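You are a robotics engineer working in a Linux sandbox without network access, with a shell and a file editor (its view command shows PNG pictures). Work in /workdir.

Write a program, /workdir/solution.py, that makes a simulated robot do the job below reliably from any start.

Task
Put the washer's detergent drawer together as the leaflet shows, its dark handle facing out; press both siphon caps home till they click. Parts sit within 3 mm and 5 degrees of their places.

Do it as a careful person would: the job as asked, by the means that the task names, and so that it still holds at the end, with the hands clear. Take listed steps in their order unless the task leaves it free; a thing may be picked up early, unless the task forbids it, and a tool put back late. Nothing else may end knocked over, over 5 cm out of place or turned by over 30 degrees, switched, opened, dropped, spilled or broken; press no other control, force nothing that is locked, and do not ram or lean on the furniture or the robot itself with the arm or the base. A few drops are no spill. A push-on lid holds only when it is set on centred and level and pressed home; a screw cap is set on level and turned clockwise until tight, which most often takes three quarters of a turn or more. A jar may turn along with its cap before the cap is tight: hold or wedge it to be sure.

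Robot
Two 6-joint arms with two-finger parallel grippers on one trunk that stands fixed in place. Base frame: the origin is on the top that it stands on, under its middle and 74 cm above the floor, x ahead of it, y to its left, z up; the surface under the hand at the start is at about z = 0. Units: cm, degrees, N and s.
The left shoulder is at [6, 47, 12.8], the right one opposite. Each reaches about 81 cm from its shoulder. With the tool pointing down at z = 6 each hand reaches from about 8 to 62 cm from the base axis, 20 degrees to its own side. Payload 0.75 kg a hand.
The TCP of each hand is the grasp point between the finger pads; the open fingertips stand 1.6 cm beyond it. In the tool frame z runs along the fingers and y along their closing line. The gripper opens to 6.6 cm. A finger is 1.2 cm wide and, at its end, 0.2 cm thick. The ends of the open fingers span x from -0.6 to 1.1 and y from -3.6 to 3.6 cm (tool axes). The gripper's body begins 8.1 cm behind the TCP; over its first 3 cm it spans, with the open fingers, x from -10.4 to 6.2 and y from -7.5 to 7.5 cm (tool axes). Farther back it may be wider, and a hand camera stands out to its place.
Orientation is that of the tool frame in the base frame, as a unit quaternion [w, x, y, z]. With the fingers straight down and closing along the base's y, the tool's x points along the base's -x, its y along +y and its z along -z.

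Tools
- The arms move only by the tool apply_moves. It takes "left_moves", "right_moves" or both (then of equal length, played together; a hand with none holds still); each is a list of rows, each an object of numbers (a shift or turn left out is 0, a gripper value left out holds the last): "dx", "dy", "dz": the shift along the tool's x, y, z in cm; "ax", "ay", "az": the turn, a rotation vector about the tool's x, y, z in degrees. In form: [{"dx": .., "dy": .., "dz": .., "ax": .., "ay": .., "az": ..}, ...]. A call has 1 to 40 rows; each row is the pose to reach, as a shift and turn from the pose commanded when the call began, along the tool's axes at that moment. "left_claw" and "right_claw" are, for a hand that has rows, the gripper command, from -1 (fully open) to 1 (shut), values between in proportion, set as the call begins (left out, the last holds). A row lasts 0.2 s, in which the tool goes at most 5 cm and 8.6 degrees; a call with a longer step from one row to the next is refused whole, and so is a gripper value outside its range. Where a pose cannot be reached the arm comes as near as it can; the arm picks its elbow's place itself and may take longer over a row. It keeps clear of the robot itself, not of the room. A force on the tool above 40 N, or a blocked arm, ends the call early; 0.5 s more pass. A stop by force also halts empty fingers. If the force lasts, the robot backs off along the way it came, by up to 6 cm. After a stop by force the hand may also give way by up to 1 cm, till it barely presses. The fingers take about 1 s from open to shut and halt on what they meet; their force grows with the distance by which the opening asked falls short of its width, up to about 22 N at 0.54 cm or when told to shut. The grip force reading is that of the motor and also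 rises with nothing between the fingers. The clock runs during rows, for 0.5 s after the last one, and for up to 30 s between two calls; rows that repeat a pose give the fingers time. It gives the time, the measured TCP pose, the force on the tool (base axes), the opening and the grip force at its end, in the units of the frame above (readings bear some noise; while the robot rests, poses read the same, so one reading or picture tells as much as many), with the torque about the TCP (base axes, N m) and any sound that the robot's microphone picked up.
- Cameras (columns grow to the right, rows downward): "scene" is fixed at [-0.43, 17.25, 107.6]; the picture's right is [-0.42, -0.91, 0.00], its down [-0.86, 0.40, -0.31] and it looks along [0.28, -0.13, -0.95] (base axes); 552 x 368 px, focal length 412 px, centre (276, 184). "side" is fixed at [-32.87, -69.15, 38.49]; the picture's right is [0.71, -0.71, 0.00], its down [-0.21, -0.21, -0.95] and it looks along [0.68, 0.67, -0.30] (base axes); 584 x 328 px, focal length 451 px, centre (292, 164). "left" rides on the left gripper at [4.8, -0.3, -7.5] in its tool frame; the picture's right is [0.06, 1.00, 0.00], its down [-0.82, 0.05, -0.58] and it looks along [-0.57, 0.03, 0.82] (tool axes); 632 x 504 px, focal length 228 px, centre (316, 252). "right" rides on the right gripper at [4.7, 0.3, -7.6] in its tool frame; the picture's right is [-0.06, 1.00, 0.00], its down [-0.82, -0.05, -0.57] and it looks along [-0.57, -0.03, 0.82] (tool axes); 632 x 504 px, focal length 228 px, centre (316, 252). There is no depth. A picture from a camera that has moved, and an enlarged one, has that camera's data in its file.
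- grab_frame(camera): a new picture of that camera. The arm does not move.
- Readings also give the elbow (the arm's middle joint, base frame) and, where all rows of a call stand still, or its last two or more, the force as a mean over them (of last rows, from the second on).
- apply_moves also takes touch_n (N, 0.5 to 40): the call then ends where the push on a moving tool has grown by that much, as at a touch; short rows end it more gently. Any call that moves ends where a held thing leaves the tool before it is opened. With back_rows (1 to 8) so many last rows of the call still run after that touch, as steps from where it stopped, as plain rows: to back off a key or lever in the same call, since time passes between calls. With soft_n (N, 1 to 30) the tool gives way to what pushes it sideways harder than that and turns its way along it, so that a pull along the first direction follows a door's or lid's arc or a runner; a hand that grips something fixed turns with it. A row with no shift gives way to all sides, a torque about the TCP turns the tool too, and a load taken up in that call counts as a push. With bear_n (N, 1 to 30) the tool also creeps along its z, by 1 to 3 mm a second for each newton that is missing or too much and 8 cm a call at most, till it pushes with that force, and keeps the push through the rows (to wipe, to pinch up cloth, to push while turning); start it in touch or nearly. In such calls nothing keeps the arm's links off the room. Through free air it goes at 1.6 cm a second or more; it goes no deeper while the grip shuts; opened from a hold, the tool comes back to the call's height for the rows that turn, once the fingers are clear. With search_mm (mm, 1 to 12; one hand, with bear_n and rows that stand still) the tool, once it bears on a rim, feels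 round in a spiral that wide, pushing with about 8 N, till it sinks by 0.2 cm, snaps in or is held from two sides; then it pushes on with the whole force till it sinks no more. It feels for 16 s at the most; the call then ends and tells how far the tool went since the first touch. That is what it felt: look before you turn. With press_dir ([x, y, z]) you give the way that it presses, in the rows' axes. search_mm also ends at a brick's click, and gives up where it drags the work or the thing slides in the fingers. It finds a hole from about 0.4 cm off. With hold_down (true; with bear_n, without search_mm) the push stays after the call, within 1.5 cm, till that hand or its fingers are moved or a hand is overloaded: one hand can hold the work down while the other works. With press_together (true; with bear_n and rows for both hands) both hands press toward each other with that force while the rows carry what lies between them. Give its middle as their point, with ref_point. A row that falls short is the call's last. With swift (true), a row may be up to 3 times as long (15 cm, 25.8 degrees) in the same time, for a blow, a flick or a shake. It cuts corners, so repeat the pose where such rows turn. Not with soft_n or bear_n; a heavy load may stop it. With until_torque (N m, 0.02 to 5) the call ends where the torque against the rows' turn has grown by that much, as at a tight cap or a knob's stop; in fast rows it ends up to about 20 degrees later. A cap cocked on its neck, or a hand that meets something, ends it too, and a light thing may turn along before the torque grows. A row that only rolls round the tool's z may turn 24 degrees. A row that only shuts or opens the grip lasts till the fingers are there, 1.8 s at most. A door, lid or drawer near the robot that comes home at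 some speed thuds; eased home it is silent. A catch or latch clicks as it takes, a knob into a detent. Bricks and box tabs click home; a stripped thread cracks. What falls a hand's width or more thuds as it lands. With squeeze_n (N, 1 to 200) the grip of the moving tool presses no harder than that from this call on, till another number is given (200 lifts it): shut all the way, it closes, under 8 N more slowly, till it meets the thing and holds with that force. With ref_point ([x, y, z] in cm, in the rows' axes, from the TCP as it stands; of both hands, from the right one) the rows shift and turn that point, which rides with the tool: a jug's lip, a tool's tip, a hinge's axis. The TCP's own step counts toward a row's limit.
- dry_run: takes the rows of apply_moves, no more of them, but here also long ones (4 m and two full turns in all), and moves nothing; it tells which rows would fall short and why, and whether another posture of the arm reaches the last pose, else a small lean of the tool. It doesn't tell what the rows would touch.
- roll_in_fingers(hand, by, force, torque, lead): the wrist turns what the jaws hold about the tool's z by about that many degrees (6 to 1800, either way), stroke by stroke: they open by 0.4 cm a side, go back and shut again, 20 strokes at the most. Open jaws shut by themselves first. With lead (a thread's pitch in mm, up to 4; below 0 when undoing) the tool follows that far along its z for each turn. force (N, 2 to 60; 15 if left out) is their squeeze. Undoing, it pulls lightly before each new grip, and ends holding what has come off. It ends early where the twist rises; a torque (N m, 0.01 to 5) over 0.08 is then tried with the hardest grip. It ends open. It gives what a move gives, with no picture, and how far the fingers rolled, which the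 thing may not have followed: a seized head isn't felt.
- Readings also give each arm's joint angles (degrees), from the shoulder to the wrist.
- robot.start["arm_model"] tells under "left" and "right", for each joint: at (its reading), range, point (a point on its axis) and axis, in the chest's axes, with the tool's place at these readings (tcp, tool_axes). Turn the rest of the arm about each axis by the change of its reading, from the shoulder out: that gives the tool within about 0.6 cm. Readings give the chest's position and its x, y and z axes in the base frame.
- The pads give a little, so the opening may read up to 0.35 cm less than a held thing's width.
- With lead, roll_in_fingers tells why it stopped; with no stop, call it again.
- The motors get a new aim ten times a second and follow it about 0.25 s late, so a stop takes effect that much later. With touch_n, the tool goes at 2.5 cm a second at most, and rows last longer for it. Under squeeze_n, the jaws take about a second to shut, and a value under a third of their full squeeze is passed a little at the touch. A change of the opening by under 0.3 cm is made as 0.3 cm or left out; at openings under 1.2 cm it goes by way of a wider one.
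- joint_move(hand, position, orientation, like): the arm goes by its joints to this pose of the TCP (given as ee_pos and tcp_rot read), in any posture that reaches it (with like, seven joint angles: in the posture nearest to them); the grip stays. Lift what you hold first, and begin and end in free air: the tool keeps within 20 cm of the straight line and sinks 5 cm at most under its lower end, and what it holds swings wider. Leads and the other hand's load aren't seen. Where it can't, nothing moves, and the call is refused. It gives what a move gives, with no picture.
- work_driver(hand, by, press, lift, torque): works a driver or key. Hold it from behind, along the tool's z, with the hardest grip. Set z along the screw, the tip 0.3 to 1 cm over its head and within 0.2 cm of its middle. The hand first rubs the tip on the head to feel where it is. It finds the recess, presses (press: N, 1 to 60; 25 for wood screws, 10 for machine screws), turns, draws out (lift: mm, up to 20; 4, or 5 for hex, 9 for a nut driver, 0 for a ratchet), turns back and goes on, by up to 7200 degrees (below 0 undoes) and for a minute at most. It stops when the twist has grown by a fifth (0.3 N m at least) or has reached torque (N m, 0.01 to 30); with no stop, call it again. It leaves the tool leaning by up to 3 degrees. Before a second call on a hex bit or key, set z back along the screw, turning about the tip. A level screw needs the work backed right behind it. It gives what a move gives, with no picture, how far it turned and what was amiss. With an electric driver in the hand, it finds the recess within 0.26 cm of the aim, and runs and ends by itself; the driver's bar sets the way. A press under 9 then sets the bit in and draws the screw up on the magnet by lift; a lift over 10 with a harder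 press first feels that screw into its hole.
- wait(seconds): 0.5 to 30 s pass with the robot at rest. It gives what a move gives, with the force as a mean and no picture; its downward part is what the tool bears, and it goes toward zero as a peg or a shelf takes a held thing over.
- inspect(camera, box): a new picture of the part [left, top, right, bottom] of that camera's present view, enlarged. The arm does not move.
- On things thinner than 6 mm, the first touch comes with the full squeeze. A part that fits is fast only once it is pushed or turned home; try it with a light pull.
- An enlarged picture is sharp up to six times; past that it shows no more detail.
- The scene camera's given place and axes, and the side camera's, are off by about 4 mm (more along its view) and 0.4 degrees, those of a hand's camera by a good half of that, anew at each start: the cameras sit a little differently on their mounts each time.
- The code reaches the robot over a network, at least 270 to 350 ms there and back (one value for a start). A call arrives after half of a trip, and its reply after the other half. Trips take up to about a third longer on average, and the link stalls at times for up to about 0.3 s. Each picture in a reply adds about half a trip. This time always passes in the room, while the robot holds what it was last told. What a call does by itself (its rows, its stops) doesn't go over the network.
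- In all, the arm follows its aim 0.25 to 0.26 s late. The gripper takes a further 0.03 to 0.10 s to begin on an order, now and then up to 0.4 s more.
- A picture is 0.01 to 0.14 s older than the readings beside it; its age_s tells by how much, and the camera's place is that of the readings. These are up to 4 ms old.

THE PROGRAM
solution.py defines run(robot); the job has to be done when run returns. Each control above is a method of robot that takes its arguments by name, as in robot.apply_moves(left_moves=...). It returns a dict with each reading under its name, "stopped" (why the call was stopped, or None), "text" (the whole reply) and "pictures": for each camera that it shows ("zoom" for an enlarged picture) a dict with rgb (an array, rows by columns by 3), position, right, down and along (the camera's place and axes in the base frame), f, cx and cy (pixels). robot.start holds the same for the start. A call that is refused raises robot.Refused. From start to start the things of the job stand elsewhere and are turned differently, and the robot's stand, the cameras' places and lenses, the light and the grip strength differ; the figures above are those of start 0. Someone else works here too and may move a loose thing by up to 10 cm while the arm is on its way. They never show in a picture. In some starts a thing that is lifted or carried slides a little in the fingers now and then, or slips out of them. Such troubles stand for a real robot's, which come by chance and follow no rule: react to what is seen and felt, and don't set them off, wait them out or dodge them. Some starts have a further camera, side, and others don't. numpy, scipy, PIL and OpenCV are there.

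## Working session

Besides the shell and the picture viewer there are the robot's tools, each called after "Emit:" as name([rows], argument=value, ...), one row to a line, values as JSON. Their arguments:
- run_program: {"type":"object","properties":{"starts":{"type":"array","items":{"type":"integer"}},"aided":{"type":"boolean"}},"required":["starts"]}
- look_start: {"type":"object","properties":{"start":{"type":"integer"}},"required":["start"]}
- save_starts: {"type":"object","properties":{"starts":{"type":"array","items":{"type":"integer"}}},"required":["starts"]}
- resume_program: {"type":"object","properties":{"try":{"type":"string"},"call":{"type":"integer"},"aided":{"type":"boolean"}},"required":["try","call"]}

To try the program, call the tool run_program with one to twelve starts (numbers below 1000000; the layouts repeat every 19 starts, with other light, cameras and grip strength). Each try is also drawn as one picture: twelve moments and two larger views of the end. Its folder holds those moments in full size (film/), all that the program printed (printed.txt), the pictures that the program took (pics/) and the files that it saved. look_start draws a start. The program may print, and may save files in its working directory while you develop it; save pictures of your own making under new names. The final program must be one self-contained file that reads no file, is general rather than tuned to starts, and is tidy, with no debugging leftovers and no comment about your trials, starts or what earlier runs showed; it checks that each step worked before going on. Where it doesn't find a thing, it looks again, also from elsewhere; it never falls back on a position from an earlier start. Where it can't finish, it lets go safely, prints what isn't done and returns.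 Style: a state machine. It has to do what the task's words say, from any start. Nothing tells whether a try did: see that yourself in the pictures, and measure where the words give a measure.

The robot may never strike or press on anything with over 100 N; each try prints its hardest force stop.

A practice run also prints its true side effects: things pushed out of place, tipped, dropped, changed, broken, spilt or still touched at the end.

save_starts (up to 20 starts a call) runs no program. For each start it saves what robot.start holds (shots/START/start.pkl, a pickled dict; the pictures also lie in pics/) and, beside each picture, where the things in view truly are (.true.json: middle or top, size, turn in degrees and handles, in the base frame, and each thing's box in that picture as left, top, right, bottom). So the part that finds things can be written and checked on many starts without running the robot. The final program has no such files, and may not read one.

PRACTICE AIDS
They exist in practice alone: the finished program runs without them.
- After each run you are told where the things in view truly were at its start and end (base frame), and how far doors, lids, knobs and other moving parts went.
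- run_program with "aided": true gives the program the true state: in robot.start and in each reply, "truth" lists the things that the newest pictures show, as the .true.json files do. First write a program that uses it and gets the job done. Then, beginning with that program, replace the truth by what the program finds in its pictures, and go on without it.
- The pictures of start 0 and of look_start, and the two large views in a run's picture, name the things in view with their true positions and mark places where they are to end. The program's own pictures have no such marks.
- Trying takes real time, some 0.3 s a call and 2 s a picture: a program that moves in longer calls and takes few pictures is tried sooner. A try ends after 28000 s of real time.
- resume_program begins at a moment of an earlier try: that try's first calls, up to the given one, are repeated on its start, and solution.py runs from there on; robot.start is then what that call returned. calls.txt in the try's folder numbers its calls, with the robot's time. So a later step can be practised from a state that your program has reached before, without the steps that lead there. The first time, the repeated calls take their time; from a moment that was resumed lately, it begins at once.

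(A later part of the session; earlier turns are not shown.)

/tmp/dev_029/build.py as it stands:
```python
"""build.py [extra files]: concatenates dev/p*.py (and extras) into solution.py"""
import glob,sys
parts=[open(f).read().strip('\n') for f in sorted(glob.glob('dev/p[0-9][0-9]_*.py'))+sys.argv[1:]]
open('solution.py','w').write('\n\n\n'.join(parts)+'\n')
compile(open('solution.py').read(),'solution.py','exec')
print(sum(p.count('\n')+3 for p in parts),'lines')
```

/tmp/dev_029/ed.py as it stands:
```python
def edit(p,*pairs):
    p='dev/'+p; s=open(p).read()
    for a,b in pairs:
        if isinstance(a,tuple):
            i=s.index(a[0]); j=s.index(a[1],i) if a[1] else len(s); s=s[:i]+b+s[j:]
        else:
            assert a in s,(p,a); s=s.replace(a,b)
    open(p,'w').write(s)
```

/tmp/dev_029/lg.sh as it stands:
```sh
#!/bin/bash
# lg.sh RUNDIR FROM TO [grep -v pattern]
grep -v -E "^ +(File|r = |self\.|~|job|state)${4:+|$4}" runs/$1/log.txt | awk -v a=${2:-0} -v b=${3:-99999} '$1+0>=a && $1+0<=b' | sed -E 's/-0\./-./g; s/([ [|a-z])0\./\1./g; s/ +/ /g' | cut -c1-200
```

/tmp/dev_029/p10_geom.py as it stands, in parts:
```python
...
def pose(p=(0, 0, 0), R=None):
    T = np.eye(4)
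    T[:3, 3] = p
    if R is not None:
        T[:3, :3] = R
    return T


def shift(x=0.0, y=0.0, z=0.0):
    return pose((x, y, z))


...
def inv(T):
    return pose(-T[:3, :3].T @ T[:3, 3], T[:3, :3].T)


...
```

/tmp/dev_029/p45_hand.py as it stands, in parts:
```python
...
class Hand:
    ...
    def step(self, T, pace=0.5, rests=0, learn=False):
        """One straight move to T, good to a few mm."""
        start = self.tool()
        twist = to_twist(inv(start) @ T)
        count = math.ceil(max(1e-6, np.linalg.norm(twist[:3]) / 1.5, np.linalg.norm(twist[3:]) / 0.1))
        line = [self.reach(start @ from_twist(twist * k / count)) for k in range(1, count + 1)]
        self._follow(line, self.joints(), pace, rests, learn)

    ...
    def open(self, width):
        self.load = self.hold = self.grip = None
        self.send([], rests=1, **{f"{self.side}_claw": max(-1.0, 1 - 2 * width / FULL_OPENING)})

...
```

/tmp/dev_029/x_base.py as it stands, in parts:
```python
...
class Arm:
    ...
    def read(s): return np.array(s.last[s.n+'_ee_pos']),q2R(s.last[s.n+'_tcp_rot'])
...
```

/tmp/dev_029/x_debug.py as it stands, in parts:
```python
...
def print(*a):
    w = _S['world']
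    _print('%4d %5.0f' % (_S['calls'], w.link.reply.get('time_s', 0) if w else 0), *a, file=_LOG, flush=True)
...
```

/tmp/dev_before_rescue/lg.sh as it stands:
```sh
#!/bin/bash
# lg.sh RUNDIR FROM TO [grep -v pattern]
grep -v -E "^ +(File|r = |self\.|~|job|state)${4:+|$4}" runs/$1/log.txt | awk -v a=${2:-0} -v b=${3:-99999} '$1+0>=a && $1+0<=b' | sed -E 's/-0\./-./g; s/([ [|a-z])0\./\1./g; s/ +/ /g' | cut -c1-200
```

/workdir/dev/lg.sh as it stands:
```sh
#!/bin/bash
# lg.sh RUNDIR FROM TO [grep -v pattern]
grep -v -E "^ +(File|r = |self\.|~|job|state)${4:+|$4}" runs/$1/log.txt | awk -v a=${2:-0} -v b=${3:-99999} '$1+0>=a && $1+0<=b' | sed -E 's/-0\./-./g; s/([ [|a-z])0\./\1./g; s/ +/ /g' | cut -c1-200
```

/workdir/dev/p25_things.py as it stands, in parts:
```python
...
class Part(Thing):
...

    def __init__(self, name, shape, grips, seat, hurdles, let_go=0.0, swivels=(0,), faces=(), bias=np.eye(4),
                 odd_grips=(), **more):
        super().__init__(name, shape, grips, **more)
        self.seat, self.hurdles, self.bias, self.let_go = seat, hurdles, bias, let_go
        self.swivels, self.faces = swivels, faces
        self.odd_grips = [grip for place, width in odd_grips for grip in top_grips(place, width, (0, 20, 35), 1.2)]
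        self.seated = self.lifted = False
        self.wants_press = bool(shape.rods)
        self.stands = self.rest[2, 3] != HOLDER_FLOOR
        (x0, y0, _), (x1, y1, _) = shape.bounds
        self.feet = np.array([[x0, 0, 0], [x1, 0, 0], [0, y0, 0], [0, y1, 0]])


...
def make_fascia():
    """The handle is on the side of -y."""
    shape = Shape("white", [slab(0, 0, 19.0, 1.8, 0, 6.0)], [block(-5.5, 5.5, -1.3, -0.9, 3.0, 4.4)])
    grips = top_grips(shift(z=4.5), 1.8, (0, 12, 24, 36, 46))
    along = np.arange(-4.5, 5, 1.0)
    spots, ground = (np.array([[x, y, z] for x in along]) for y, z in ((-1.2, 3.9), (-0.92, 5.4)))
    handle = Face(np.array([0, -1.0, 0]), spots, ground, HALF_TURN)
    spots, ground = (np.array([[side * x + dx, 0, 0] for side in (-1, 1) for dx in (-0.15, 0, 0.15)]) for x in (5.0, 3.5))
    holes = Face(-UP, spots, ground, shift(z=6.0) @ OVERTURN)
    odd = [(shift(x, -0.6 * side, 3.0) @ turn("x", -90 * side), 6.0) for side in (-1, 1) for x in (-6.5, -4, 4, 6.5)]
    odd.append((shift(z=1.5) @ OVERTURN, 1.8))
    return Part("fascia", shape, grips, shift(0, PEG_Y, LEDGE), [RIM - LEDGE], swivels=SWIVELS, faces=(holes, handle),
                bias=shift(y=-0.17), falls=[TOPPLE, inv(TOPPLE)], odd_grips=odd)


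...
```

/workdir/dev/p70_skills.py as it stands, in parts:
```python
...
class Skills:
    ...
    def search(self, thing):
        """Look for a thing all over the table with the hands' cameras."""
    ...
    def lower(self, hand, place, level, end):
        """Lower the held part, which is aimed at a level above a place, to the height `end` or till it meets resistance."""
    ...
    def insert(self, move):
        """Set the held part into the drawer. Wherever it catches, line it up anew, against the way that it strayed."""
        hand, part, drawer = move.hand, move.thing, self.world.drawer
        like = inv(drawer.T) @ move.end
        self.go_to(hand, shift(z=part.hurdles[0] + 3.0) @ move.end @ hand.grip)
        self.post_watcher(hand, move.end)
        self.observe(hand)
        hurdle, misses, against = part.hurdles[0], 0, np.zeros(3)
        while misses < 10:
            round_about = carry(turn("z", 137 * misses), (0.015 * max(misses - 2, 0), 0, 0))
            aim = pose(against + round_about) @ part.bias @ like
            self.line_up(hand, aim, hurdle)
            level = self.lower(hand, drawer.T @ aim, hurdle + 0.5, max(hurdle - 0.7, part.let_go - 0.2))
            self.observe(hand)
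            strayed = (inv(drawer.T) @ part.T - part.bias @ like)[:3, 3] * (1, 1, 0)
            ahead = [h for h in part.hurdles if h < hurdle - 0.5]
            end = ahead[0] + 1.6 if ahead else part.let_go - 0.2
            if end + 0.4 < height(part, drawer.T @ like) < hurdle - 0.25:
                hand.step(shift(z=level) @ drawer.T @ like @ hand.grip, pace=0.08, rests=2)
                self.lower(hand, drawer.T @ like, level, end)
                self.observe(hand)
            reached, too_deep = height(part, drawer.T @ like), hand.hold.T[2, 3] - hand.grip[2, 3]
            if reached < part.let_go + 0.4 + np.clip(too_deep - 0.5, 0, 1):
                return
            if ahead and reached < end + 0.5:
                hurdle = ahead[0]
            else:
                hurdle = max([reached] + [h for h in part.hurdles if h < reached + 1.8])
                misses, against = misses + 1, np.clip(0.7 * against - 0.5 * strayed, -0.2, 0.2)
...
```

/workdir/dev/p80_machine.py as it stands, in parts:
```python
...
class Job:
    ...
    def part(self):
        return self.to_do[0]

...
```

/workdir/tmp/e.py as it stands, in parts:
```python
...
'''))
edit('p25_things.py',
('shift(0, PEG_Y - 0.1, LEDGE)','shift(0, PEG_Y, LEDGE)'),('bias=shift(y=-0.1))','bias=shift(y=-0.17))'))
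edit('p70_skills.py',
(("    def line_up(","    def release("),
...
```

```bash
cd /workdir && cat dev/seatrel.py | head -30; bash dev/lg.sh 031_start121 478 762 '^ *[0-9]+ +[0-9]+ +at ' | cut -c1-150 | head -90
```

```text
import sys,re,math
for line in sys.stdin:
    it=re.findall(r'([a-z ]+) middle \[([-\d.]+), ([-\d.]+), ([-\d.]+)\], turned ([-\d.]+)',line)
    if not it: continue
    n,x,y,z,a=it[0]; a=math.radians(float(a)); c,s=math.cos(a),math.sin(a); ox,oy=float(x)-1.05*s,float(y)+1.05*c
    print(' | '.join('%s %.2f %.2f %s'%(n.split()[-2][:4],(float(x)-ox)*c+(float(y)-oy)*s,-(float(x)-ox)*s+(float(y)-oy)*c,z) for n,x,y,z,_ in it[1:9]))
 478 1078 look fascia [ 29.6 -30. -86. ] drift [-.01 .07 -.02|-.0 -.0 -.0] 156:r fa.84
 480 1081 look fascia [ 29.5 -30. -85.9] drift [-.01 .06 -.08|-.0 -.0 -.0] 157:r fa.82
 485 1092 take opening 1.70 slip [.02 .00 .07|-.0 .0 .0] 
 486 1092 reply apply_moves {'stopped in row 7 (right hand)': 'the held thing left the tool; the commanded pose is now the measured one'} stopped in r
 486 1094 Setback: the right arm was stopped: stopped in row 7 (right hand): the held thing left the tool; the commanded pose is now the measured one.
 487 1096 set_command right [ .01 -.01 .03 -. -.02 .01] None 
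 489 1098 get_clear right None 
 492 1103 confirm drawer True [ 30.3 -1.4 -103.1] 159:s dr.89
 494 1103 confirm fascia True [ 29.8 -29.9 93.5] 161:s fa.85
 496 1119 look fascia [ 29.3 -30.1 93.1] drift [-.00 -.15 -.26|.2 -.1 .1] 162:r fa.80
 496 1119 examine fascia [ 29.3 -30.1 -86.9] 
 496 1119 TAKE park fascia right cost 7.6 lean 46>46
 500 1130 look fascia [ 29.6 -30. -86.3] drift [-.06 -.06 -.04|.0 -.1 .0] 163:r fa.90
 502 1133 look fascia [ 29.6 -30. -86.2] drift [-.03 -.06 -.01|.0 -.0 .0] 164:r fa.85
 505 1139 take opening 1.72 slip [-.00 .00 -.06|.0 .1 .0] 
 517 1174 touch_down 
 524 1190 confirm drawer True [ 30.2 -1.4 -103.1] 166:s dr.89
 525 1190 confirm fascia True [40. 17.5 94.7] 167:s fa.95
 525 1190 TAKE seat fascia left cost 1.1 lean 24>23
 526 1193 set_command left [ . -. .02 -. -.02 -. ] None 
 531 1206 look fascia [39.7 17.6 94.8] drift [.13 -.05 .27|.0 .0 .0] 168:l fa.78
 533 1209 look fascia [39.7 17.6 94.8] drift [.14 -.05 .25|.0 .0 .0] 169:l fa.75
 536 1215 take opening 1.72 slip [-.06 .00 -.09|.0 -.1 .0] 
 537 1218 INSERT seat fascia left cost 1.1 lean 24>23 q [ 69. 17. 100. 20. 44. -44.]
 546 1248 observe [-.37 -.09 7.12|-.1 .4 -.1] grip [-.32 .06 .18|.3 .1 -.3] dr [ 30.2 -1.5 -103.4] q.85 170:l dr.89 fa.70 | 171:r dr.78 fa.86
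 550 1254 observe [-.02 -.22 4.80|-.9 -.4 .1] grip [-.37 .05 .14|-.3 .4 .0] dr [ 30.2 -1.5 -103.5] q.89 172:l dr.85 fa.72 | 173:r dr.80 fa.90
 557 1266 observe [.03 -.15 2.93|.2 .0 -.2] grip [-.38 .05 .14|-.2 .5 -.0] dr [ 30.2 -1.5 -103.5] q.90 174:l dr.89 fa.73 | 175:r dr.74 fa.89
 562 1274 observe [.06 -.08 2.33|-.2 -.2 .1] grip [-.33 .04 .12|-.2 -.5 .1] dr [ 30.3 -1.6 -103.4] q.86 176:l dr.88 fa.72 | 177:r dr.72 fa.83
 566 1282 observe [.35 -.23 4.85|-.3 -.2 .6] grip [-.34 .04 .15|-.7 -.6 .3] dr [ 30.3 -1.4 -104. ] q.86 178:l dr.87 fa.71 | 179:r dr.81 fa.86
 571 1290 observe [-.08 -.05 2.94|.3 .1 .2] grip [-.36 .04 .14|-.3 -.5 .1] dr [ 30.3 -1.4 -104.2] q.82 180:l dr.85 fa.73 | 181:r dr.74 fa.78
 576 1299 observe [.06 -.05 2.34|.1 -.2 .2] grip [-.31 .04 .13|-.2 -1.4 .1] dr [ 30.4 -1.6 -103.9] q.83 182:l dr.89 fa.72 | 183:r dr.75 fa.76
 580 1305 observe [.27 -.21 4.72|-.3 .1 .7] grip [-.32 .03 .15|-.8 -1.4 .3] dr [ 30.4 -1.3 -104.6] q.87 184:l dr.85 fa.72 | 185:r dr.83 fa.86
 585 1314 observe [-.01 -.13 2.92|.5 -.0 -.1] grip [-.33 .04 .15|-.3 -1.4 .1] dr [ 30.4 -1.3 -104.6] q.83 186:l dr.85 fa.71 | 187:r dr.77 fa.77
 590 1322 observe [.30 -.01 2.53|.2 -.2 .2] grip [-.27 .04 .14|-.2 -2.4 .1] dr [ 30.4 -1.4 -104.7] q.80 188:l dr.87 fa.71 | 189:r dr.74 fa.76
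 594 1329 observe [.09 -.26 4.85|-.4 -.6 .3] grip [-.31 .04 .15|-.7 -2.2 .3] dr [ 30.5 -1.3 -104.8] q.81 190:l dr.81 fa.71 | 191:r dr.83 fa.87
 599 1337 observe [.10 -.05 2.93|.3 -.1 .0] grip [-.31 .04 .15|-.3 -2.1 .1] dr [ 30.4 -1.3 -104.9] q.80 192:l dr.86 fa.71 | 193:r dr.75 fa.73
 604 1346 observe [.35 -.00 2.52|.2 -.3 .1] grip [-.26 .04 .14|-.3 -3.1 .1] dr [ 30.5 -1.4 -105. ] q.82 194:l dr.88 fa.70 | 195:r dr.74 fa.76
 608 1352 observe [-.09 -.31 4.75|-.3 -.3 -.2] grip [-.31 .03 .16|-.8 -2.8 .2] dr [ 30.5 -1.3 -105. ] q.82 196:l dr.81 fa.70 | 197:r dr.84 fa.87
 613 1360 observe [-.06 -.23 2.86|.4 -.2 -.1] grip [-.28 .04 .14|-.3 -2.9 .1] dr [ 30.5 -1.4 -105. ] q.83 198:l dr.87 fa.70 | 199:r dr.79 fa.79
 618 1369 observe [.33 .01 2.52|.2 -.3 .1] grip [-.24 .04 .15|-.3 -4.0 .0] dr [ 30.6 -1.4 -105. ] q.83 200:l dr.89 fa.70 | 201:r dr.75 fa.76
 622 1375 observe [-.02 -.30 4.82|-.5 -.1 .2] grip [-.29 .04 .17|-.8 -3.7 .2] dr [ 30.6 -1.4 -105.1] q.80 202:l dr.82 fa.70 | 203:r dr.83 fa.88
 629 1387 observe [-.01 -.18 2.89|.5 .0 .0] grip [-.26 .04 .15|-.4 -3.8 -.0] dr [ 30.6 -1.4 -105. ] q.82 204:l dr.86 fa.71 | 205:r dr.79 fa.75
 634 1396 observe [.35 .02 2.52|.3 -.3 .1] grip [-.22 .03 .15|-.3 -4.8 .1] dr [ 30.7 -1.5 -105. ] q.79 206:l dr.90 fa.69 | 207:r dr.74 fa.74
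 638 1402 observe [.06 -.17 4.81|-.2 -.2 -.0] grip [-.27 .04 .18|-.7 -4.4 .2] dr [ 30.7 -1.5 -105.1] q.79 208:l dr.82 fa.68 | 209:r dr.82 fa.88
 644 1412 observe [.22 .11 3.51|.6 -.3 .3] grip [-.24 .04 .18|-.4 -4.9 .1] dr [ 30.7 -1.5 -105.1] q.83 210:l dr.85 fa.69 | 211:r dr.78 fa.80
 648 1418 observe [-.13 -.48 4.73|-.3 -.2 -.1] grip [-.27 .04 .17|-.7 -4.4 .2] dr [ 30.7 -1.4 -105.1] q.88 212:l dr.83 fa.69 | 213:r dr.79 fa.88
 653 1426 observe [-.17 -.31 2.95|.5 .0 -.2] grip [-.25 .04 .16|-.3 -4.4 .1] dr [ 30.7 -1.4 -105.2] q.85 214:l dr.88 fa.70 | 215:r dr.83 fa.79
 658 1436 observe [.05 -.05 2.32|-.0 -.4 .0] grip [-.23 .04 .14|-.3 -4.9 .1] dr [ 30.8 -1.6 -105. ] q.84 216:l dr.90 fa.70 | 217:r dr.74 fa.76
 662 1442 observe [.30 -.26 4.79|-.6 .1 .5] grip [-.25 .04 .17|-.7 -5.1 .3] dr [ 30.8 -1.4 -105.6] q.86 218:l dr.83 fa.69 | 219:r dr.85 fa.89
 667 1450 observe [.11 -.08 2.98|.6 -.1 -.4] grip [-.24 .04 .17|-.3 -5.0 .1] dr [ 30.8 -1.4 -105.7] q.83 220:l dr.90 fa.69 | 221:r dr.74 fa.76
 672 1459 observe [.29 -.01 2.51|.1 -.3 .0] grip [-.20 .04 .16|-.3 -5.7 .1] dr [ 30.9 -1.5 -105.7] q.81 222:l dr.90 fa.70 | 223:r dr.74 fa.74
 676 1466 observe [-.14 -.21 4.83|-.4 -.1 .1] grip [-.26 .04 .18|-.8 -5.5 .2] dr [ 30.9 -1.4 -105.7] q.87 224:l dr.87 fa.70 | 225:r dr.82 fa.89
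 681 1474 observe [-.15 -.09 2.95|.5 .2 -.2] grip [-.23 .04 .17|-.3 -5.5 .0] dr [ 30.8 -1.5 -105.7] q.83 226:l dr.89 fa.70 | 227:r dr.76 fa.75
 686 1483 observe [.37 -.00 2.52|.1 -.4 .1] grip [-.18 .03 .16|-.4 -6.4 -.0] dr [ 30.9 -1.5 -105.9] q.82 228:l dr.91 fa.70 | 229:r dr.75 fa.75
 686 1483 !! insert the fascia does not go in 
 686 1483 Setback: the fascia does not go in.
 689 1488 look drawer [ 31. -1.4 -105.8] drift [-.00 -.35 -.55|.4 .6 -.1] 230:l dr.78
 689 1488 get_clear left fascia 
 690 1490 get_clear right None 
 696 1509 confirm drawer True [ 31.2 -1.7 -105.3] 232:s dr.89
 696 1509 INSERT seat fascia left cost 2.9 lean 7>23 q [ 68. 18. 99. 21. 46. -48.]
 703 1531 observe [.23 -.05 6.93|-.0 .3 .4] grip [-.25 .05 -.02|.0 -6.6 -.2] dr [ 31.1 -1.8 -105.7] q.78 233:l dr.83 fa.67 | 234:r dr.92 fa.73
 707 1537 observe [-.06 -.12 4.75|-.2 .2 .0] grip [-.27 .04 -.05|-.2 -6.6 -.1] dr [ 31.1 -1.8 -105.7] q.92 235:l dr.89 fa.69 | 236:r dr.92 fa.91
 714 1549 observe [-.02 -.10 2.97|-.0 .2 -.2] grip [-.24 .04 -.07|-.1 -6.8 -.1] dr [ 31.1 -1.8 -105.8] q.90 237:l dr.89 fa.70 | 238:r dr.88 fa.83
 719 1557 observe [.04 -.03 2.40|-.0 .1 .1] grip [-.18 .04 -.09|-.1 -7.8 .0] dr [ 31.1 -1.8 -105.7] q.89 239:l dr.91 fa.69 | 240:r dr.88 fa.82
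 723 1564 observe [.13 -.16 4.81|.3 -.3 .3] grip [-.24 .04 -.04|.1 -7.6 -.1] dr [ 31.2 -1.7 -106.1] q.91 241:l dr.88 fa.68 | 242:r dr.92 fa.89
 728 1572 observe [.02 -.19 2.89|-.3 .2 -.4] grip [-.23 .03 -.12|-.1 -7.9 -.0] dr [ 31.1 -1.7 -106.1] q.90 243:l dr.91 fa.69 | 244:r dr.90 fa.83
 733 1582 observe [.03 -.05 2.39|.0 .1 .0] grip [-.16 .03 -.09|-.1 -8.8 .1] dr [ 31.2 -1.8 -106. ] q.90 245:l dr.90 fa.69 | 246:r dr.88 fa.85
 737 1588 observe [.29 -.05 4.77|.3 -.4 .4] grip [-.21 .04 -.05|.1 -8.6 -.0] dr [ 31.1 -1.6 -106.8] q.91 247:l dr.88 fa.68 | 248:r dr.92 fa.89
 742 1597 observe [-.00 -.20 2.93|-.1 .1 -.2] grip [-.18 .03 -.09|-.1 -8.9 .1] dr [ 31.1 -1.6 -106.7] q.90 249:l dr.90 fa.69 | 250:r dr.89 fa.83
 751 1614 observe [.02 -.13 -.04|-.1 .2 -.2] grip [-.10 .03 -.16|-.1 -9.5 .1] dr [ 31.2 -1.7 -106.6] q.91 251:l dr.88 fa.69 | 252:r dr.90 fa.89
 756 1622 release True [.02 -.17 -.05|-.8 .0 -.2] q.91 253:l dr.86 fa.73 | 254:r dr.91 fa.90
 757 1626 get_clear left None 
 760 1634 get_clear right None 
 762 1642 The drawer is put together.
 762 1642 
 762 1642 calls 762 real 2543 seated 8
```

View /workdir/runs/031_start121/film.png

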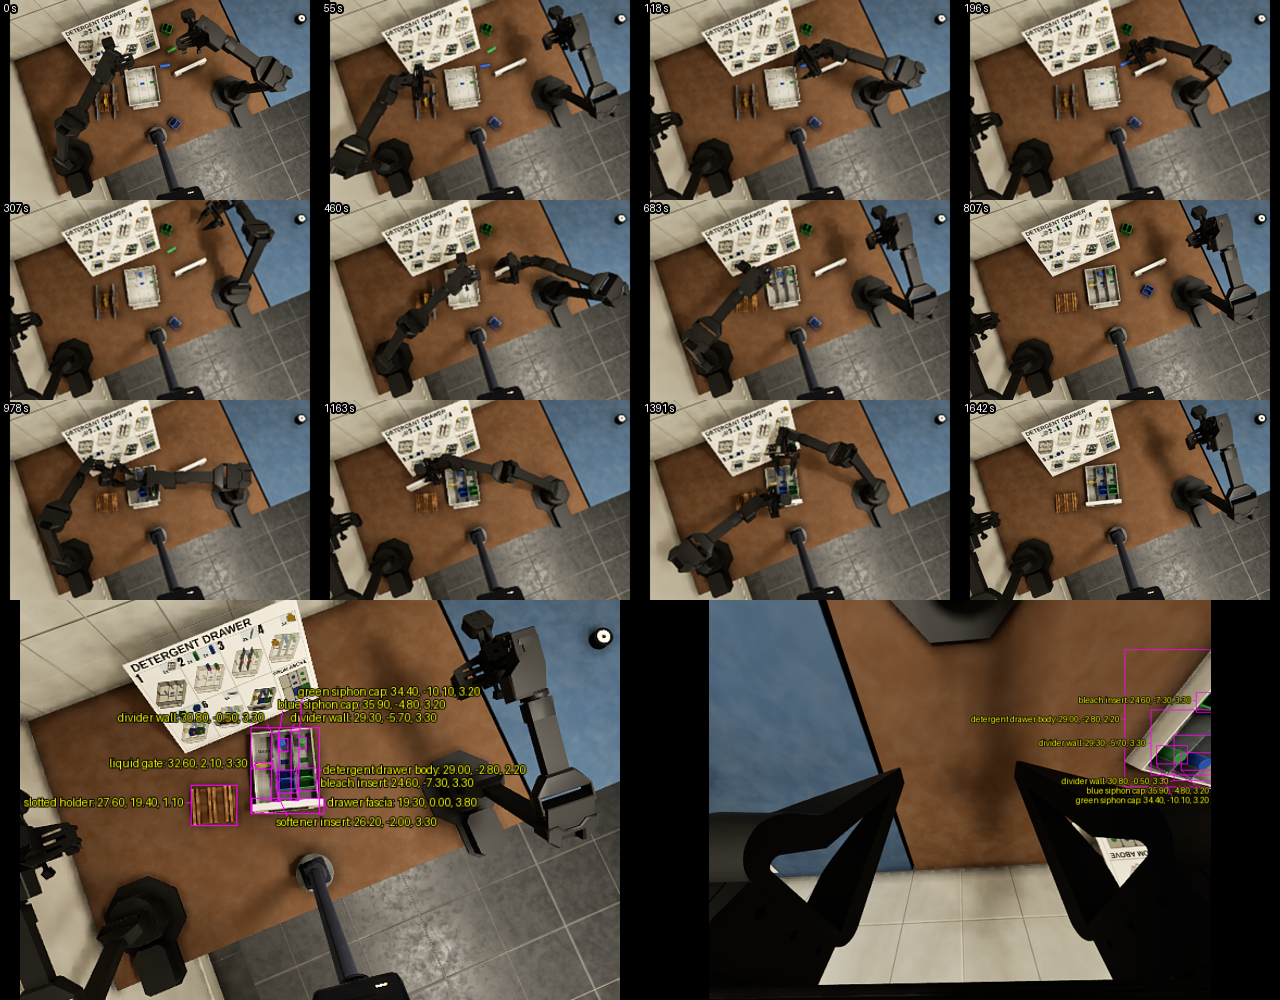

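```bash
cd /workdir && cat > dev/t50.py <<'E'
import glob,re,sys,numpy as np
np.set_printoptions(precision=2,suppress=True,linewidth=170)
name=sys.argv[1]; rows=[];stuck=[];ok=[]
for d in sorted(sum((glob.glob(f'runs/{r}_start*') for r in sys.argv[2].split(',')),[])):
    L=open(d+'/log.txt').read().split('\n'); cur=None; obs=[]
    for l in L:
        if 'INSERT' in l:
            if name in l: cur=l
            else: cur=None
        if cur and ' observe [' in l:
            obs.append([float(x) for x in re.split(r'[ |]+',re.search(r'observe \[([^\]]+)\]',l).group(1).strip())])
        if cur and 'release True' in l:
            r=[float(x) for x in re.split(r'[ |]+',re.search(r'True \[([^\]]+)\]',l).group(1).strip())]
            o=np.array(obs); st=o[(o[:,2]>1)&(o[:,2]<2.65)]; stuck+=list(st); ok.append(o[-1])
            rows.append(r); print(d[5:].replace('_start',':'),len(obs),'st',len(st),'last',o[-1][:2],'rel',np.array(r[:2]),end=' | '); cur=None; obs=[]
            if len(rows)%2==0: print()
print(); print('release',np.mean(rows,0),np.std(rows,0)); print('last',np.mean(ok,0),np.std(ok,0)); print('stuck'); print(np.array(stuck)[:,:3].T)
E
python dev/t50.py fascia 025,026,027,031
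```

```text
025:77 4 st 0 last [-0.04 -0.1 ] rel [-0.03 -0.08] | 025:78 4 st 0 last [ 0.03 -0.19] rel [-0.07 -0.13] | 
025:80 4 st 0 last [-0.01 -0.12] rel [-0.    0.01] | 025:81 4 st 0 last [-0.09 -0.11] rel [-0.1 -0. ] | 
025:86 4 st 0 last [-0.01 -0.06] rel [-0.   -0.04] | 025:89 4 st 0 last [-0.02 -0.1 ] rel [-0.04 -0.03] | 
025:90 4 st 0 last [-0.04  0.01] rel [-0.04 -0.01] | 025:92 7 st 1 last [-0.05 -0.09] rel [-0.02  0.01] | 
025:93 4 st 0 last [ 0.05 -0.15] rel [ 0.04 -0.24] | 025:94 4 st 1 last [ 0.07 -0.1 ] rel [ 0.05 -0.14] | 
026:100 4 st 0 last [-0.04 -0.11] rel [-0.03 -0.1 ] | 026:102 4 st 0 last [ 0.07 -0.15] rel [-0.02 -0.16] | 
026:104 4 st 0 last [-0.   -0.06] rel [ 0.06 -0.12] | 026:105 7 st 1 last [ 0.02 -0.11] rel [ 0.03 -0.11] | 
026:95 4 st 0 last [-0.07 -0.04] rel [-0.06  0.02] | 026:96 4 st 0 last [-0.05 -0.1 ] rel [-0.06 -0.02] | 
026:97 7 st 1 last [-0.11 -0.12] rel [-0.08 -0.11] | 026:98 4 st 1 last [ 0.03 -0.19] rel [ 0.02 -0.1 ] | 
026:99 4 st 0 last [ 0.06 -0.11] rel [ 0.02 -0.04] | 027:101 4 st 0 last [-0.12  0.02] rel [-0.08  0.01] | 
027:103 4 st 0 last [ 0.04 -0.03] rel [ 0.02 -0.17] | 027:106 4 st 0 last [-0.1   0.04] rel [-0.11  0.02] | 
027:107 4 st 0 last [-0.2   0.01] rel [-0.11 -0.07] | 027:108 4 st 0 last [-0.04 -0.08] rel [-0.04 -0.02] | 
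027:109 4 st 0 last [-0.02 -0.01] rel [-0.02 -0.01] | 027:110 4 st 0 last [ 0.04 -0.05] rel [ 0.02 -0.08] | 
027:111 4 st 0 last [-0.04  0.01] rel [-0.06  0.08] | 027:112 4 st 0 last [ 0.05 -0.14] rel [ 0.03 -0.17] | 
027:91 4 st 0 last [ 0.11 -0.05] rel [ 0.1  -0.15] | 027:99 4 st 0 last [ 0.01 -0.07] rel [ 0.01 -0.04] | 
031:114 4 st 0 last [-0.05  0.07] rel [-0.05  0.05] | 031:115 4 st 0 last [-0.05 -0.12] rel [-0.06 -0.04] | 
031:116 10 st 2 last [-0.07 -0.09] rel [ 0.03 -0.04] | 031:117 4 st 0 last [-0.02 -0.12] rel [ 0.02 -0.17] | 
031:118 4 st 0 last [-0.05 -0.09] rel [-0.05 -0.05] | 031:119 4 st 0 last [-0.04 -0.06] rel [-0.05  0.01] | 
031:120 4 st 0 last [-0.08 -0.05] rel [-0.06  0.02] | 031:121 40 st 11 last [ 0.02 -0.13] rel [ 0.02 -0.17] | 
031:122 4 st 0 last [ 0.04 -0.02] rel [ 0.03 -0.1 ] | 031:123 10 st 2 last [-0.02 -0.07] rel [-0.02 -0.08] | 
031:124 4 st 0 last [ 0.05 -0.1 ] rel [-0.03 -0.12] | 031:125 4 st 0 last [-0.03  0.01] rel [-0.05  0.01] | 

release [-0.02 -0.06 -0.04 -0.15  0.02  0.01] [0.05 0.07 0.03 0.56 0.13 0.2 ]
last [-0.02 -0.07 -0.03 -0.   -0.04  0.08] [0.06 0.06 0.03 0.29 0.19 0.22]
stuck
[[-0.3  -0.05  0.32 -0.39 -0.11 -0.28 -0.11  0.06  0.06  0.3   0.35  0.33  0.35  0.05  0.29  0.37  0.04  0.03 -0.26 -0.28]
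 [-0.02 -0.16  0.04 -0.03 -0.15 -0.06 -0.05 -0.08 -0.05 -0.01 -0.    0.01  0.02 -0.05 -0.01 -0.   -0.03 -0.05  0.01  0.01]
 [ 2.58  2.63  2.57  2.63  2.5   2.59  2.4   2.33  2.34  2.53  2.52  2.52  2.52  2.32  2.51  2.52  2.4   2.39  2.6   2.6 ]]
```

```bash
cd /workdir && grep -n "bias" dev/p*.py dev/x_*.py | cut -c1-170; python - <<'E'
import sys; sys.path.insert(0,'dev')
from ed import edit
edit('p25_things.py',
 ('faces=(), bias=np.eye(4),','faces=(), bias=np.zeros(3),'),
 ('bias=shift(y=-0.17)','bias=np.array([0, -0.17, 0])'))
edit('p70_skills.py',
 ('''            aim = pose(against + round_about) @ part.bias @ like
''','''            aim, onward = pose(round_about + part.bias + against) @ like, pose(round_about + part.bias / 2) @ like
'''),
 ('''            strayed = (inv(drawer.T) @ part.T - part.bias @ like)[:3, 3] * (1, 1, 0)
''','''            strayed = ((inv(drawer.T) @ part.T - like)[:3, 3] - part.bias) * (1, 1, 0)
'''),
 ('''                hand.step(shift(z=level) @ drawer.T @ like @ hand.grip, pace=0.08, rests=2)
                self.lower(hand, drawer.T @ like, level, end)
''','''                hand.step(shift(z=level) @ drawer.T @ onward @ hand.grip, pace=0.08, rests=2)
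                self.lower(hand, drawer.T @ onward, level, end)
'''))
E
for n in cap divider gate insert; do echo $n; python dev/t50.py $n 031 | tail -7 | cut -c1-170; done 2>&1 | grep -v "^031" | head -40; cat dev/misses.py | head -20
```

```text
dev/p25_things.py:77:    it has to get through something narrow, and `bias` is the way off its seat in which that is easiest.
dev/p25_things.py:83:    def __init__(self, name, shape, grips, seat, hurdles, let_go=0.0, swivels=(0,), faces=(), bias=np.eye(4),
dev/p25_things.py:86:        self.seat, self.hurdles, self.bias, self.let_go = seat, hurdles, bias, let_go
dev/p25_things.py:168:                bias=shift(y=-0.17), falls=[TOPPLE, inv(TOPPLE)], odd_grips=odd)
dev/p70_skills.py:358:            aim = pose(against + round_about) @ part.bias @ like
dev/p70_skills.py:362:            strayed = (inv(drawer.T) @ part.T - part.bias @ like)[:3, 3] * (1, 1, 0)
cap
stuck
[[ 0.01  0.09 -0.03  0.02 -0.01  0.03  0.03 -0.04 -0.05  0.03 -0.05 -0.01  0.02  0.07  0.03 -0.04  0.05  0.    0.   -0.02 -0.01 -0.04 -0.04 -0.01  0.03  0.   -0.01
   0.06 -0.    0.06  0.06 -0.01  0.06  0.06  0.01 -0.03 -0.03 -0.01]
 [ 0.02  0.02 -0.04  0.07  0.09 -0.09  0.03 -0.05 -0.01 -0.04 -0.06 -0.    0.02 -0.1  -0.04  0.02  0.   -0.    0.    0.06 -0.01  0.02  0.01 -0.06  0.    0.03  0.02
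   0.05  0.09 -0.01 -0.02 -0.05 -0.02 -0.03 -0.02 -0.06 -0.1  -0.08]
 [ 2.42  1.08  2.31  2.03  1.09  2.44  2.43  2.39  2.16  2.4   2.54  2.43  2.49  1.03  2.3   1.07  2.43  1.17  2.17  2.37  1.1   2.5   1.02  2.36  1.07  2.25  1.08
   2.46  1.14  2.43  1.08  2.39  2.    1.16  2.39  1.07  2.37  1.13]]
divider
Traceback (most recent call last):
  File "/workdir/dev/t50.py", line 17, in <module>
    print(); print('release',np.mean(rows,0),np.std(rows,0)); print('last',np.mean(ok,0),np.std(ok,0)); print('stuck'); print(np.array(stuck)[:,:3].T)
                                                                                                                              ~~~~~~~~~~~~~~~^^^^^^
IndexError: too many indices for array: array is 1-dimensional, but 2 were indexed

release [ 0.04  0.01 -0.02  0.16  0.01 -0.01] [0.05 0.01 0.02 0.13 0.07 0.07]
last [ 0.05 -0.03 -0.03 -0.37 -0.04  0.01] [0.06 0.04 0.02 0.33 0.12 0.1 ]
stuck
gate
Traceback (most recent call last):
  File "/workdir/dev/t50.py", line 17, in <module>
    print(); print('release',np.mean(rows,0),np.std(rows,0)); print('last',np.mean(ok,0),np.std(ok,0)); print('stuck'); print(np.array(stuck)[:,:3].T)
                                                                                                                              ~~~~~~~~~~~~~~~^^^^^^
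IndexError: too many indices for array: array is 1-dimensional, but 2 were indexed

release [-0.03  0.   -0.01 -0.11 -0.2  -0.01] [0.04 0.02 0.04 0.13 0.19 0.11]
last [-0.1  -0.01 -0.02  0.36 -0.33  0.01] [0.08 0.05 0.04 0.24 0.82 0.29]
stuck
insert
stuck
[[ 0.05 -0.05 -0.06 -0.09  0.09 -0.08 -0.16 -0.07  0.07  0.06  0.03  0.02 -0.07  0.02  0.01 -0.08 -0.06 -0.14 -0.1  -0.04 -0.02  0.05 -0.1  -0.05 -0.03 -0.05 -0.03
   0.04 -0.16 -0.03  0.04 -0.08  0.01 -0.13  0.06  0.08  0.04 -0.06 -0.08 -0.02 -0.05 -0.03  0.14 -0.15  0.02  0.01 -0.02 -0.01]
 [-0.02  0.06 -0.02 -0.04 -0.04  0.05  0.1  -0.   -0.01 -0.02 -0.05  0.   -0.01 -0.1   0.   -0.03  0.06  0.04  0.05  0.   -0.03 -0.1   0.   -0.08 -0.01  0.07 -0.03
  -0.01  0.04  0.04  0.07 -0.    0.02 -0.03  0.03  0.06 -0.03  0.01 -0.1  -0.12 -0.03 -0.07 -0.05  0.06 -0.06  0.04 -0.02 -0.08]
 [ 2.5   1.88  2.3   1.9   2.27  2.02  2.33  1.96  2.3   1.87  2.36  2.01  2.48  1.99  2.23  1.97  2.38  1.91  2.35  1.98  2.22  1.6   2.33  1.69  2.32  2.03  2.07
   1.99  2.31  1.92  2.27  1.93  2.37  1.97  2.4   1.94  2.32  1.94  2.34  2.02  2.34  1.95  2.24  2.11  2.34  1.9   2.37  1.82]]
import sys,re,glob
for f in sorted(glob.glob(f'runs/{sys.argv[1]}_start*/log.txt')):
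    s=''
    for l in open(f):
        if 'INSERT' in l: s+=' | '+l.split()[4][:2]+':'
        m=re.search(r'observe \[(\S+) (\S+) (\S+)\|',l)
        if m: s+=' %.1f'%float(m[3])
        if 'Setback' in l: s+=' !!'
    print(f.split('/')[1][9:],s.replace('-0.0','0').replace('0.0','0'))
```

```bash
cd /workdir && python dev/misses.py 031 | awk '{n=split($0,a,"|"); s=$1; for(i=2;i<=n;i++){k=split(a[i],b," "); s=s" "b[1] k-1}; print s}'; python dev/build.py dev/x_debug.py dev/x_drop.py
```

```text
114 bl:4 gr:4 ri:4 le:4 ga:5 so:6 bl:6 fa:4
115 bl:5 gr:4 ri:4 le:4 ga:4 so:7 bl:6 fa:4
116 bl:4 gr:4 ri:4 le:4 ga:4 so:7 bl:6 fa:10
117 bl:4 gr:4 ri:4 le:4 ga:4 so:6 bl:6 fa:4
118 bl:4 gr:4 ri:4 le:4 ga:4 so:6 bl:6 fa:4
119 bl:4 gr:4 ri:4 le:4 ga:4 so:6 bl:6 fa:4
120 bl:4 gr:4 ri:4 le:4 ga:4 so:6 bl:6 fa:4
121 bl:4 gr:4 ri:4 le:4 ga:4 so:6 bl:7 fa:31 fa:10
122 bl:4 gr:4 ri:4 le:4 ga:4 so:6 bl:6 fa:4
123 bl:4 gr:4 ri:4 le:4 ga:4 so:6 bl:6 fa:10
124 bl:4 gr:4 ri:4 le:4 ga:4 so:6 bl:6 fa:4
125 bl:4 gr:4 ri:4 le:4 ga:4 so:6 bl:6 fa:4
2564 lines
```

Emit:
run_program(starts=[113,17,7,12,5,9,2,18], aided=true)

```text
start 113: the program ran to its end; ended at 1901 s after 712 calls; force stops 1, the hardest at 40 N; side effects: none; picture: runs/032_start113/film.png
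truly, at the start (base frame, cm): detergent drawer body middle [24.3, -2.8, 2.2], turned 90.0 degrees; divider wall middle [14.4, 24.4, 3.7], turned -113.0 degrees; divider wall middle [10.9, 16.2, 3.7], turned -113.0 degrees; liquid gate middle [12.6, 20.3, 3.7], turned -113.0 degrees; softener insert middle [27.0, -18.5, 2.9], turned -86.0 degrees; bleach insert middle [29.5, -37.5, 2.9], turned 80.0 degrees; drawer fascia middle [16.5, -27.5, 3.0], turned -92.0 degrees; blue siphon cap middle [10.6, -21.8, 1.1], turned -132.0 degrees; green siphon cap middle [49.1, -28.9, 1.1], turned 97.0 degrees; leaflet middle [49.1, -2.0, 13.3], turned -90.0 degrees; slotted holder middle [12.6, 20.3, 1.1], turned -113.0 degrees
truly, at the end (base frame, cm): detergent drawer body middle [24.5, 0.5, 2.2], turned 90.0 degrees; divider wall middle [23.4, 3.1, 3.3], turned -90.0 degrees; divider wall middle [14.2, 11.3, 2.0], turned -79.0 degrees; liquid gate middle [30.2, 17.7, 0.2], turned 112.0 degrees; softener insert middle [27.0, -18.5, 2.9], turned -86.0 degrees; bleach insert middle [29.5, -37.5, 2.9], turned 80.0 degrees; drawer fascia middle [32.2, -29.1, 3.0], turned -38.0 degrees; blue siphon cap middle [17.2, 0.4, 3.2], turned 21.0 degrees; green siphon cap middle [17.2, 5.9, 3.2], turned 23.0 degrees; slotted holder middle [12.8, 21.2, 1.1], turned -114.0 degrees
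calls 712 real 3042 seated 3

start 17: the program ran to its end; ended at 1908 s after 747 calls; force stops 0; side effects: none; picture: runs/032_start17/film.png
truly, at the start (base frame, cm): detergent drawer body middle [32.8, -0.6, 2.2], turned 91.0 degrees; divider wall middle [29.8, 31.3, 3.7], turned -76.0 degrees; divider wall middle [32.0, 22.6, 3.7], turned -76.0 degrees; liquid gate middle [30.9, 27.0, 3.7], turned -76.0 degrees; softener insert middle [50.0, -16.1, 2.9], turned 13.0 degrees; bleach insert middle [61.2, -21.1, 2.9], turned 160.0 degrees; drawer fascia middle [24.0, -22.7, 3.0], turned 22.0 degrees; blue siphon cap middle [38.4, -29.5, 1.1], turned -15.0 degrees; green siphon cap middle [42.8, -15.3, 1.1], turned -71.0 degrees; slotted holder middle [30.9, 27.0, 1.1], turned -76.0 degrees; leaflet middle [62.2, 13.9, 13.3], turned -84.0 degrees
truly, at the end (base frame, cm): detergent drawer body middle [32.8, -1.4, 2.2], turned 91.0 degrees; divider wall middle [31.8, -4.1, 3.3], turned 91.0 degrees; divider wall middle [31.7, 1.3, 3.3], turned -89.0 degrees; liquid gate middle [18.1, 16.3, 0.2], turned 120.0 degrees; softener insert middle [50.0, -16.1, 2.9], turned 13.0 degrees; bleach insert middle [61.2, -21.1, 2.9], turned 160.0 degrees; drawer fascia middle [24.0, -22.7, 3.0], turned 22.0 degrees; blue siphon cap middle [25.6, -1.5, 3.2], turned -27.0 degrees; green siphon cap middle [25.5, 4.0, 3.2], turned -40.0 degrees; slotted holder middle [30.8, 27.1, 1.1], turned -75.0 degrees
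calls 747 real 3023 seated 4

start 7: the program ran to its end; ended at 1840 s after 775 calls; force stops 1, the hardest at 47 N; side effects: none; picture: runs/032_start7/film.png
truly, at the start (base frame, cm): detergent drawer body middle [27.5, -2.3, 2.2], turned -103.0 degrees; divider wall middle [29.0, 23.5, 3.7], turned -107.0 degrees; divider wall middle [26.3, 14.9, 3.7], turned -107.0 degrees; liquid gate middle [27.6, 19.2, 3.7], turned -107.0 degrees; softener insert middle [2.8, -11.3, 2.9], turned -64.0 degrees; bleach insert middle [54.5, -28.1, 2.9], turned 136.0 degrees; drawer fascia middle [28.1, -31.1, 3.0], turned -87.0 degrees; blue siphon cap middle [35.2, -18.9, 1.1], turned -103.0 degrees; green siphon cap middle [42.4, -25.8, 1.1], turned -82.0 degrees; slotted holder middle [27.6, 19.2, 1.1], turned -107.0 degrees
truly, at the end (base frame, cm): detergent drawer body middle [27.8, 0.8, 2.2], turned -107.0 degrees; divider wall middle [28.0, -2.1, 3.3], turned 73.0 degrees; divider wall middle [28.3, 38.0, 0.2], turned -145.0 degrees; softener insert middle [24.9, 1.7, 3.3], turned 73.0 degrees; bleach insert middle [23.3, -3.6, 3.3], turned -107.0 degrees; drawer fascia middle [21.9, -24.4, 3.0], turned -110.0 degrees; blue siphon cap middle [34.7, -1.2, 3.2], turned -67.0 degrees; green siphon cap middle [33.1, -6.5, 3.2], turned -23.0 degrees; slotted holder middle [27.6, 19.2, 1.1], turned -108.0 degrees
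calls 775 real 3041 seated 6

start 12: the program ran to its end; ended at 1802 s after 734 calls; force stops 0; side effects: none; picture: runs/032_start12/film.png
truly, at the start (base frame, cm): detergent drawer body middle [33.3, 3.0, 2.2], turned -95.0 degrees; divider wall middle [27.2, 25.7, 3.7], turned -86.0 degrees; divider wall middle [27.9, 16.7, 3.7], turned -86.0 degrees; liquid gate middle [27.5, 21.2, 3.7], turned -86.0 degrees; softener insert middle [48.1, -23.3, 2.9], turned -109.0 degrees; bleach insert middle [31.1, -16.2, 2.9], turned -180.0 degrees; drawer fascia middle [13.2, -13.3, 3.0], turned 10.0 degrees; blue siphon cap middle [42.6, -11.9, 1.1], turned -10.0 degrees; green siphon cap middle [31.2, -27.6, 1.1], turned 158.0 degrees; slotted holder middle [27.5, 21.2, 1.1], turned -86.0 degrees; leaflet middle [61.4, 7.9, 13.3], turned -83.0 degrees
truly, at the end (base frame, cm): detergent drawer body middle [32.6, -1.0, 2.2], turned -95.0 degrees; divider wall middle [34.0, 1.6, 3.3], turned 85.0 degrees; divider wall middle [33.5, -3.8, 3.3], turned -95.0 degrees; liquid gate middle [35.2, 4.6, 3.3], turned 175.0 degrees; softener insert middle [29.7, -0.7, 3.3], turned -96.0 degrees; bleach insert middle [31.1, -16.2, 2.9], turned -180.0 degrees; drawer fascia middle [13.2, -13.3, 3.0], turned 10.0 degrees; blue siphon cap middle [39.8, -1.7, 3.2], turned -68.0 degrees; green siphon cap middle [39.3, -7.2, 3.2], turned -82.0 degrees; slotted holder middle [27.3, 22.1, 1.1], turned -87.0 degrees
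calls 734 real 3032 seated 6

start 5: the program ran to its end; ended at 2029 s after 761 calls; force stops 0; side effects: none; picture: runs/032_start5/film.png
truly, at the start (base frame, cm): detergent drawer body middle [36.2, 3.2, 2.2], turned -96.0 degrees; divider wall middle [40.1, 28.6, 3.7], turned -100.0 degrees; divider wall middle [38.6, 19.7, 3.7], turned -100.0 degrees; liquid gate middle [39.3, 24.1, 3.7], turned -100.0 degrees; softener insert middle [34.7, -13.4, 2.9], turned -97.0 degrees; bleach insert middle [32.7, -20.8, 2.9], turned 95.0 degrees; drawer fascia middle [23.5, -21.4, 3.0], turned -109.0 degrees; blue siphon cap middle [48.5, -22.8, 1.1], turned 62.0 degrees; green siphon cap middle [45.7, -11.8, 1.1], turned 114.0 degrees; slotted holder middle [39.3, 24.1, 1.1], turned -100.0 degrees; leaflet middle [64.4, 6.3, 13.3], turned -90.0 degrees
truly, at the end (base frame, cm): detergent drawer body middle [36.5, 3.4, 2.2], turned -95.0 degrees; divider wall middle [37.9, 6.0, 3.3], turned -95.0 degrees; divider wall middle [38.5, 15.3, 0.5], turned -91.0 degrees; liquid gate middle [34.8, 9.0, 0.6], turned 170.0 degrees; softener insert middle [33.6, 3.8, 3.3], turned -95.0 degrees; bleach insert middle [33.1, -2.0, 3.3], turned 85.0 degrees; drawer fascia middle [32.9, -22.4, 1.1], turned 47.0 degrees; blue siphon cap middle [43.7, 2.7, 3.2], turned -89.0 degrees; green siphon cap middle [43.2, -2.8, 3.2], turned -141.0 degrees; slotted holder middle [39.3, 24.3, 1.1], turned -99.0 degrees
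calls 761 real 3323 seated 4

start 9: the program ran to its end; ended at 1959 s after 799 calls; force stops 0; side effects: none; picture: runs/032_start9/film.png
truly, at the start (base frame, cm): detergent drawer body middle [21.8, -2.0, 2.2], turned -77.0 degrees; divider wall middle [24.0, 25.5, 3.7], turned -97.0 degrees; divider wall middle [22.8, 16.6, 3.7], turned -97.0 degrees; liquid gate middle [23.4, 21.1, 3.7], turned -97.0 degrees; softener insert middle [44.6, -13.2, 2.9], turned -84.0 degrees; bleach insert middle [33.0, -34.9, 2.9], turned 53.0 degrees; drawer fascia middle [19.8, -29.8, 3.0], turned -124.0 degrees; blue siphon cap middle [36.8, 16.3, 1.1], turned -70.0 degrees; green siphon cap middle [36.2, -25.2, 1.1], turned 118.0 degrees; slotted holder middle [23.4, 21.1, 1.1], turned -97.0 degrees; leaflet middle [59.2, 7.0, 13.3], turned -90.0 degrees
truly, at the end (base frame, cm): detergent drawer body middle [21.9, -2.0, 2.2], turned -77.0 degrees; divider wall middle [21.3, 4.4, 3.7], turned -84.0 degrees; divider wall middle [18.5, 12.7, 0.2], turned -103.0 degrees; liquid gate middle [12.6, 14.3, 0.5], turned 55.0 degrees; softener insert middle [19.1, -2.9, 3.3], turned -76.0 degrees; bleach insert middle [40.6, -14.4, 2.4], turned 154.0 degrees; drawer fascia middle [19.8, -29.8, 3.0], turned -124.0 degrees; blue siphon cap middle [29.0, -0.4, 3.2], turned -75.0 degrees; green siphon cap middle [30.2, -5.8, 3.2], turned -86.0 degrees; slotted holder middle [23.4, 21.1, 1.1], turned -97.0 degrees
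calls 799 real 3055 seated 3

start 2: the program ran to its end; ended at 2047 s after 838 calls; force stops 0; side effects: none; picture: runs/032_start2/film.png
truly, at the start (base frame, cm): detergent drawer body middle [18.8, 2.9, 2.2], turned -94.0 degrees; divider wall middle [10.6, 26.3, 3.7], turned -63.0 degrees; divider wall middle [14.7, 18.3, 3.7], turned -63.0 degrees; liquid gate middle [12.6, 22.3, 3.7], turned -63.0 degrees; softener insert middle [4.6, -18.9, 2.9], turned -61.0 degrees; bleach insert middle [23.5, -17.1, 2.9], turned 38.0 degrees; drawer fascia middle [36.6, -27.9, 3.0], turned -174.0 degrees; blue siphon cap middle [13.8, -27.0, 1.1], turned -91.0 degrees; green siphon cap middle [30.5, -15.2, 1.1], turned 92.0 degrees; leaflet middle [44.1, 3.0, 13.3], turned -90.0 degrees; slotted holder middle [12.6, 22.3, 1.1], turned -63.0 degrees
truly, at the end (base frame, cm): detergent drawer body middle [20.2, -10.7, 2.2], turned -50.0 degrees; divider wall middle [12.1, 24.2, 3.1], turned -63.0 degrees; divider wall middle [22.8, -12.0, 3.3], turned -50.0 degrees; liquid gate middle [12.6, 22.4, 3.7], turned -63.0 degrees; softener insert middle [17.8, -12.5, 3.3], turned -50.0 degrees; bleach insert middle [21.4, -16.8, 3.3], turned -50.0 degrees; drawer fascia middle [37.5, -31.0, 1.1], turned -53.0 degrees; blue siphon cap middle [25.7, -6.0, 3.2], turned 31.0 degrees; green siphon cap middle [29.3, -10.2, 3.2], turned 5.0 degrees; slotted holder middle [12.5, 22.6, 1.1], turned -63.0 degrees
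calls 838 real 3224 seated 4

start 18: the program ran to its end; ended at 1667 s after 685 calls; force stops 0; side effects: none; picture: runs/032_start18/film.png
truly, at the start (base frame, cm): detergent drawer body middle [24.3, -2.8, 2.2], turned 90.0 degrees; divider wall middle [14.4, 24.4, 3.7], turned -113.0 degrees; divider wall middle [10.9, 16.2, 3.7], turned -113.0 degrees; liquid gate middle [12.6, 20.3, 3.7], turned -113.0 degrees; softener insert middle [27.0, -18.5, 2.9], turned -86.0 degrees; bleach insert middle [29.5, -37.5, 2.9], turned 80.0 degrees; drawer fascia middle [16.5, -27.5, 3.0], turned -92.0 degrees; blue siphon cap middle [10.6, -21.8, 1.1], turned -132.0 degrees; green siphon cap middle [49.1, -28.9, 1.1], turned 97.0 degrees; leaflet middle [49.1, -2.0, 13.3], turned -90.0 degrees; slotted holder middle [12.6, 20.3, 1.1], turned -113.0 degrees
truly, at the end (base frame, cm): detergent drawer body middle [24.4, -2.5, 2.2], turned 90.0 degrees; divider wall middle [16.0, 18.9, 2.4], turned -118.0 degrees; divider wall middle [10.1, 15.6, 3.7], turned -118.0 degrees; liquid gate middle [21.1, 13.9, 0.2], turned -49.0 degrees; softener insert middle [27.3, -2.6, 3.3], turned -90.0 degrees; bleach insert middle [27.4, 3.1, 3.3], turned 90.0 degrees; drawer fascia middle [34.6, -2.5, 3.8], turned 90.0 degrees; blue siphon cap middle [17.1, -2.5, 3.2], turned 36.0 degrees; green siphon cap middle [17.2, 3.0, 3.2], turned 59.0 degrees; slotted holder middle [12.3, 19.8, 1.1], turned -118.0 degrees
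calls 685 real 2585 seated 5
```

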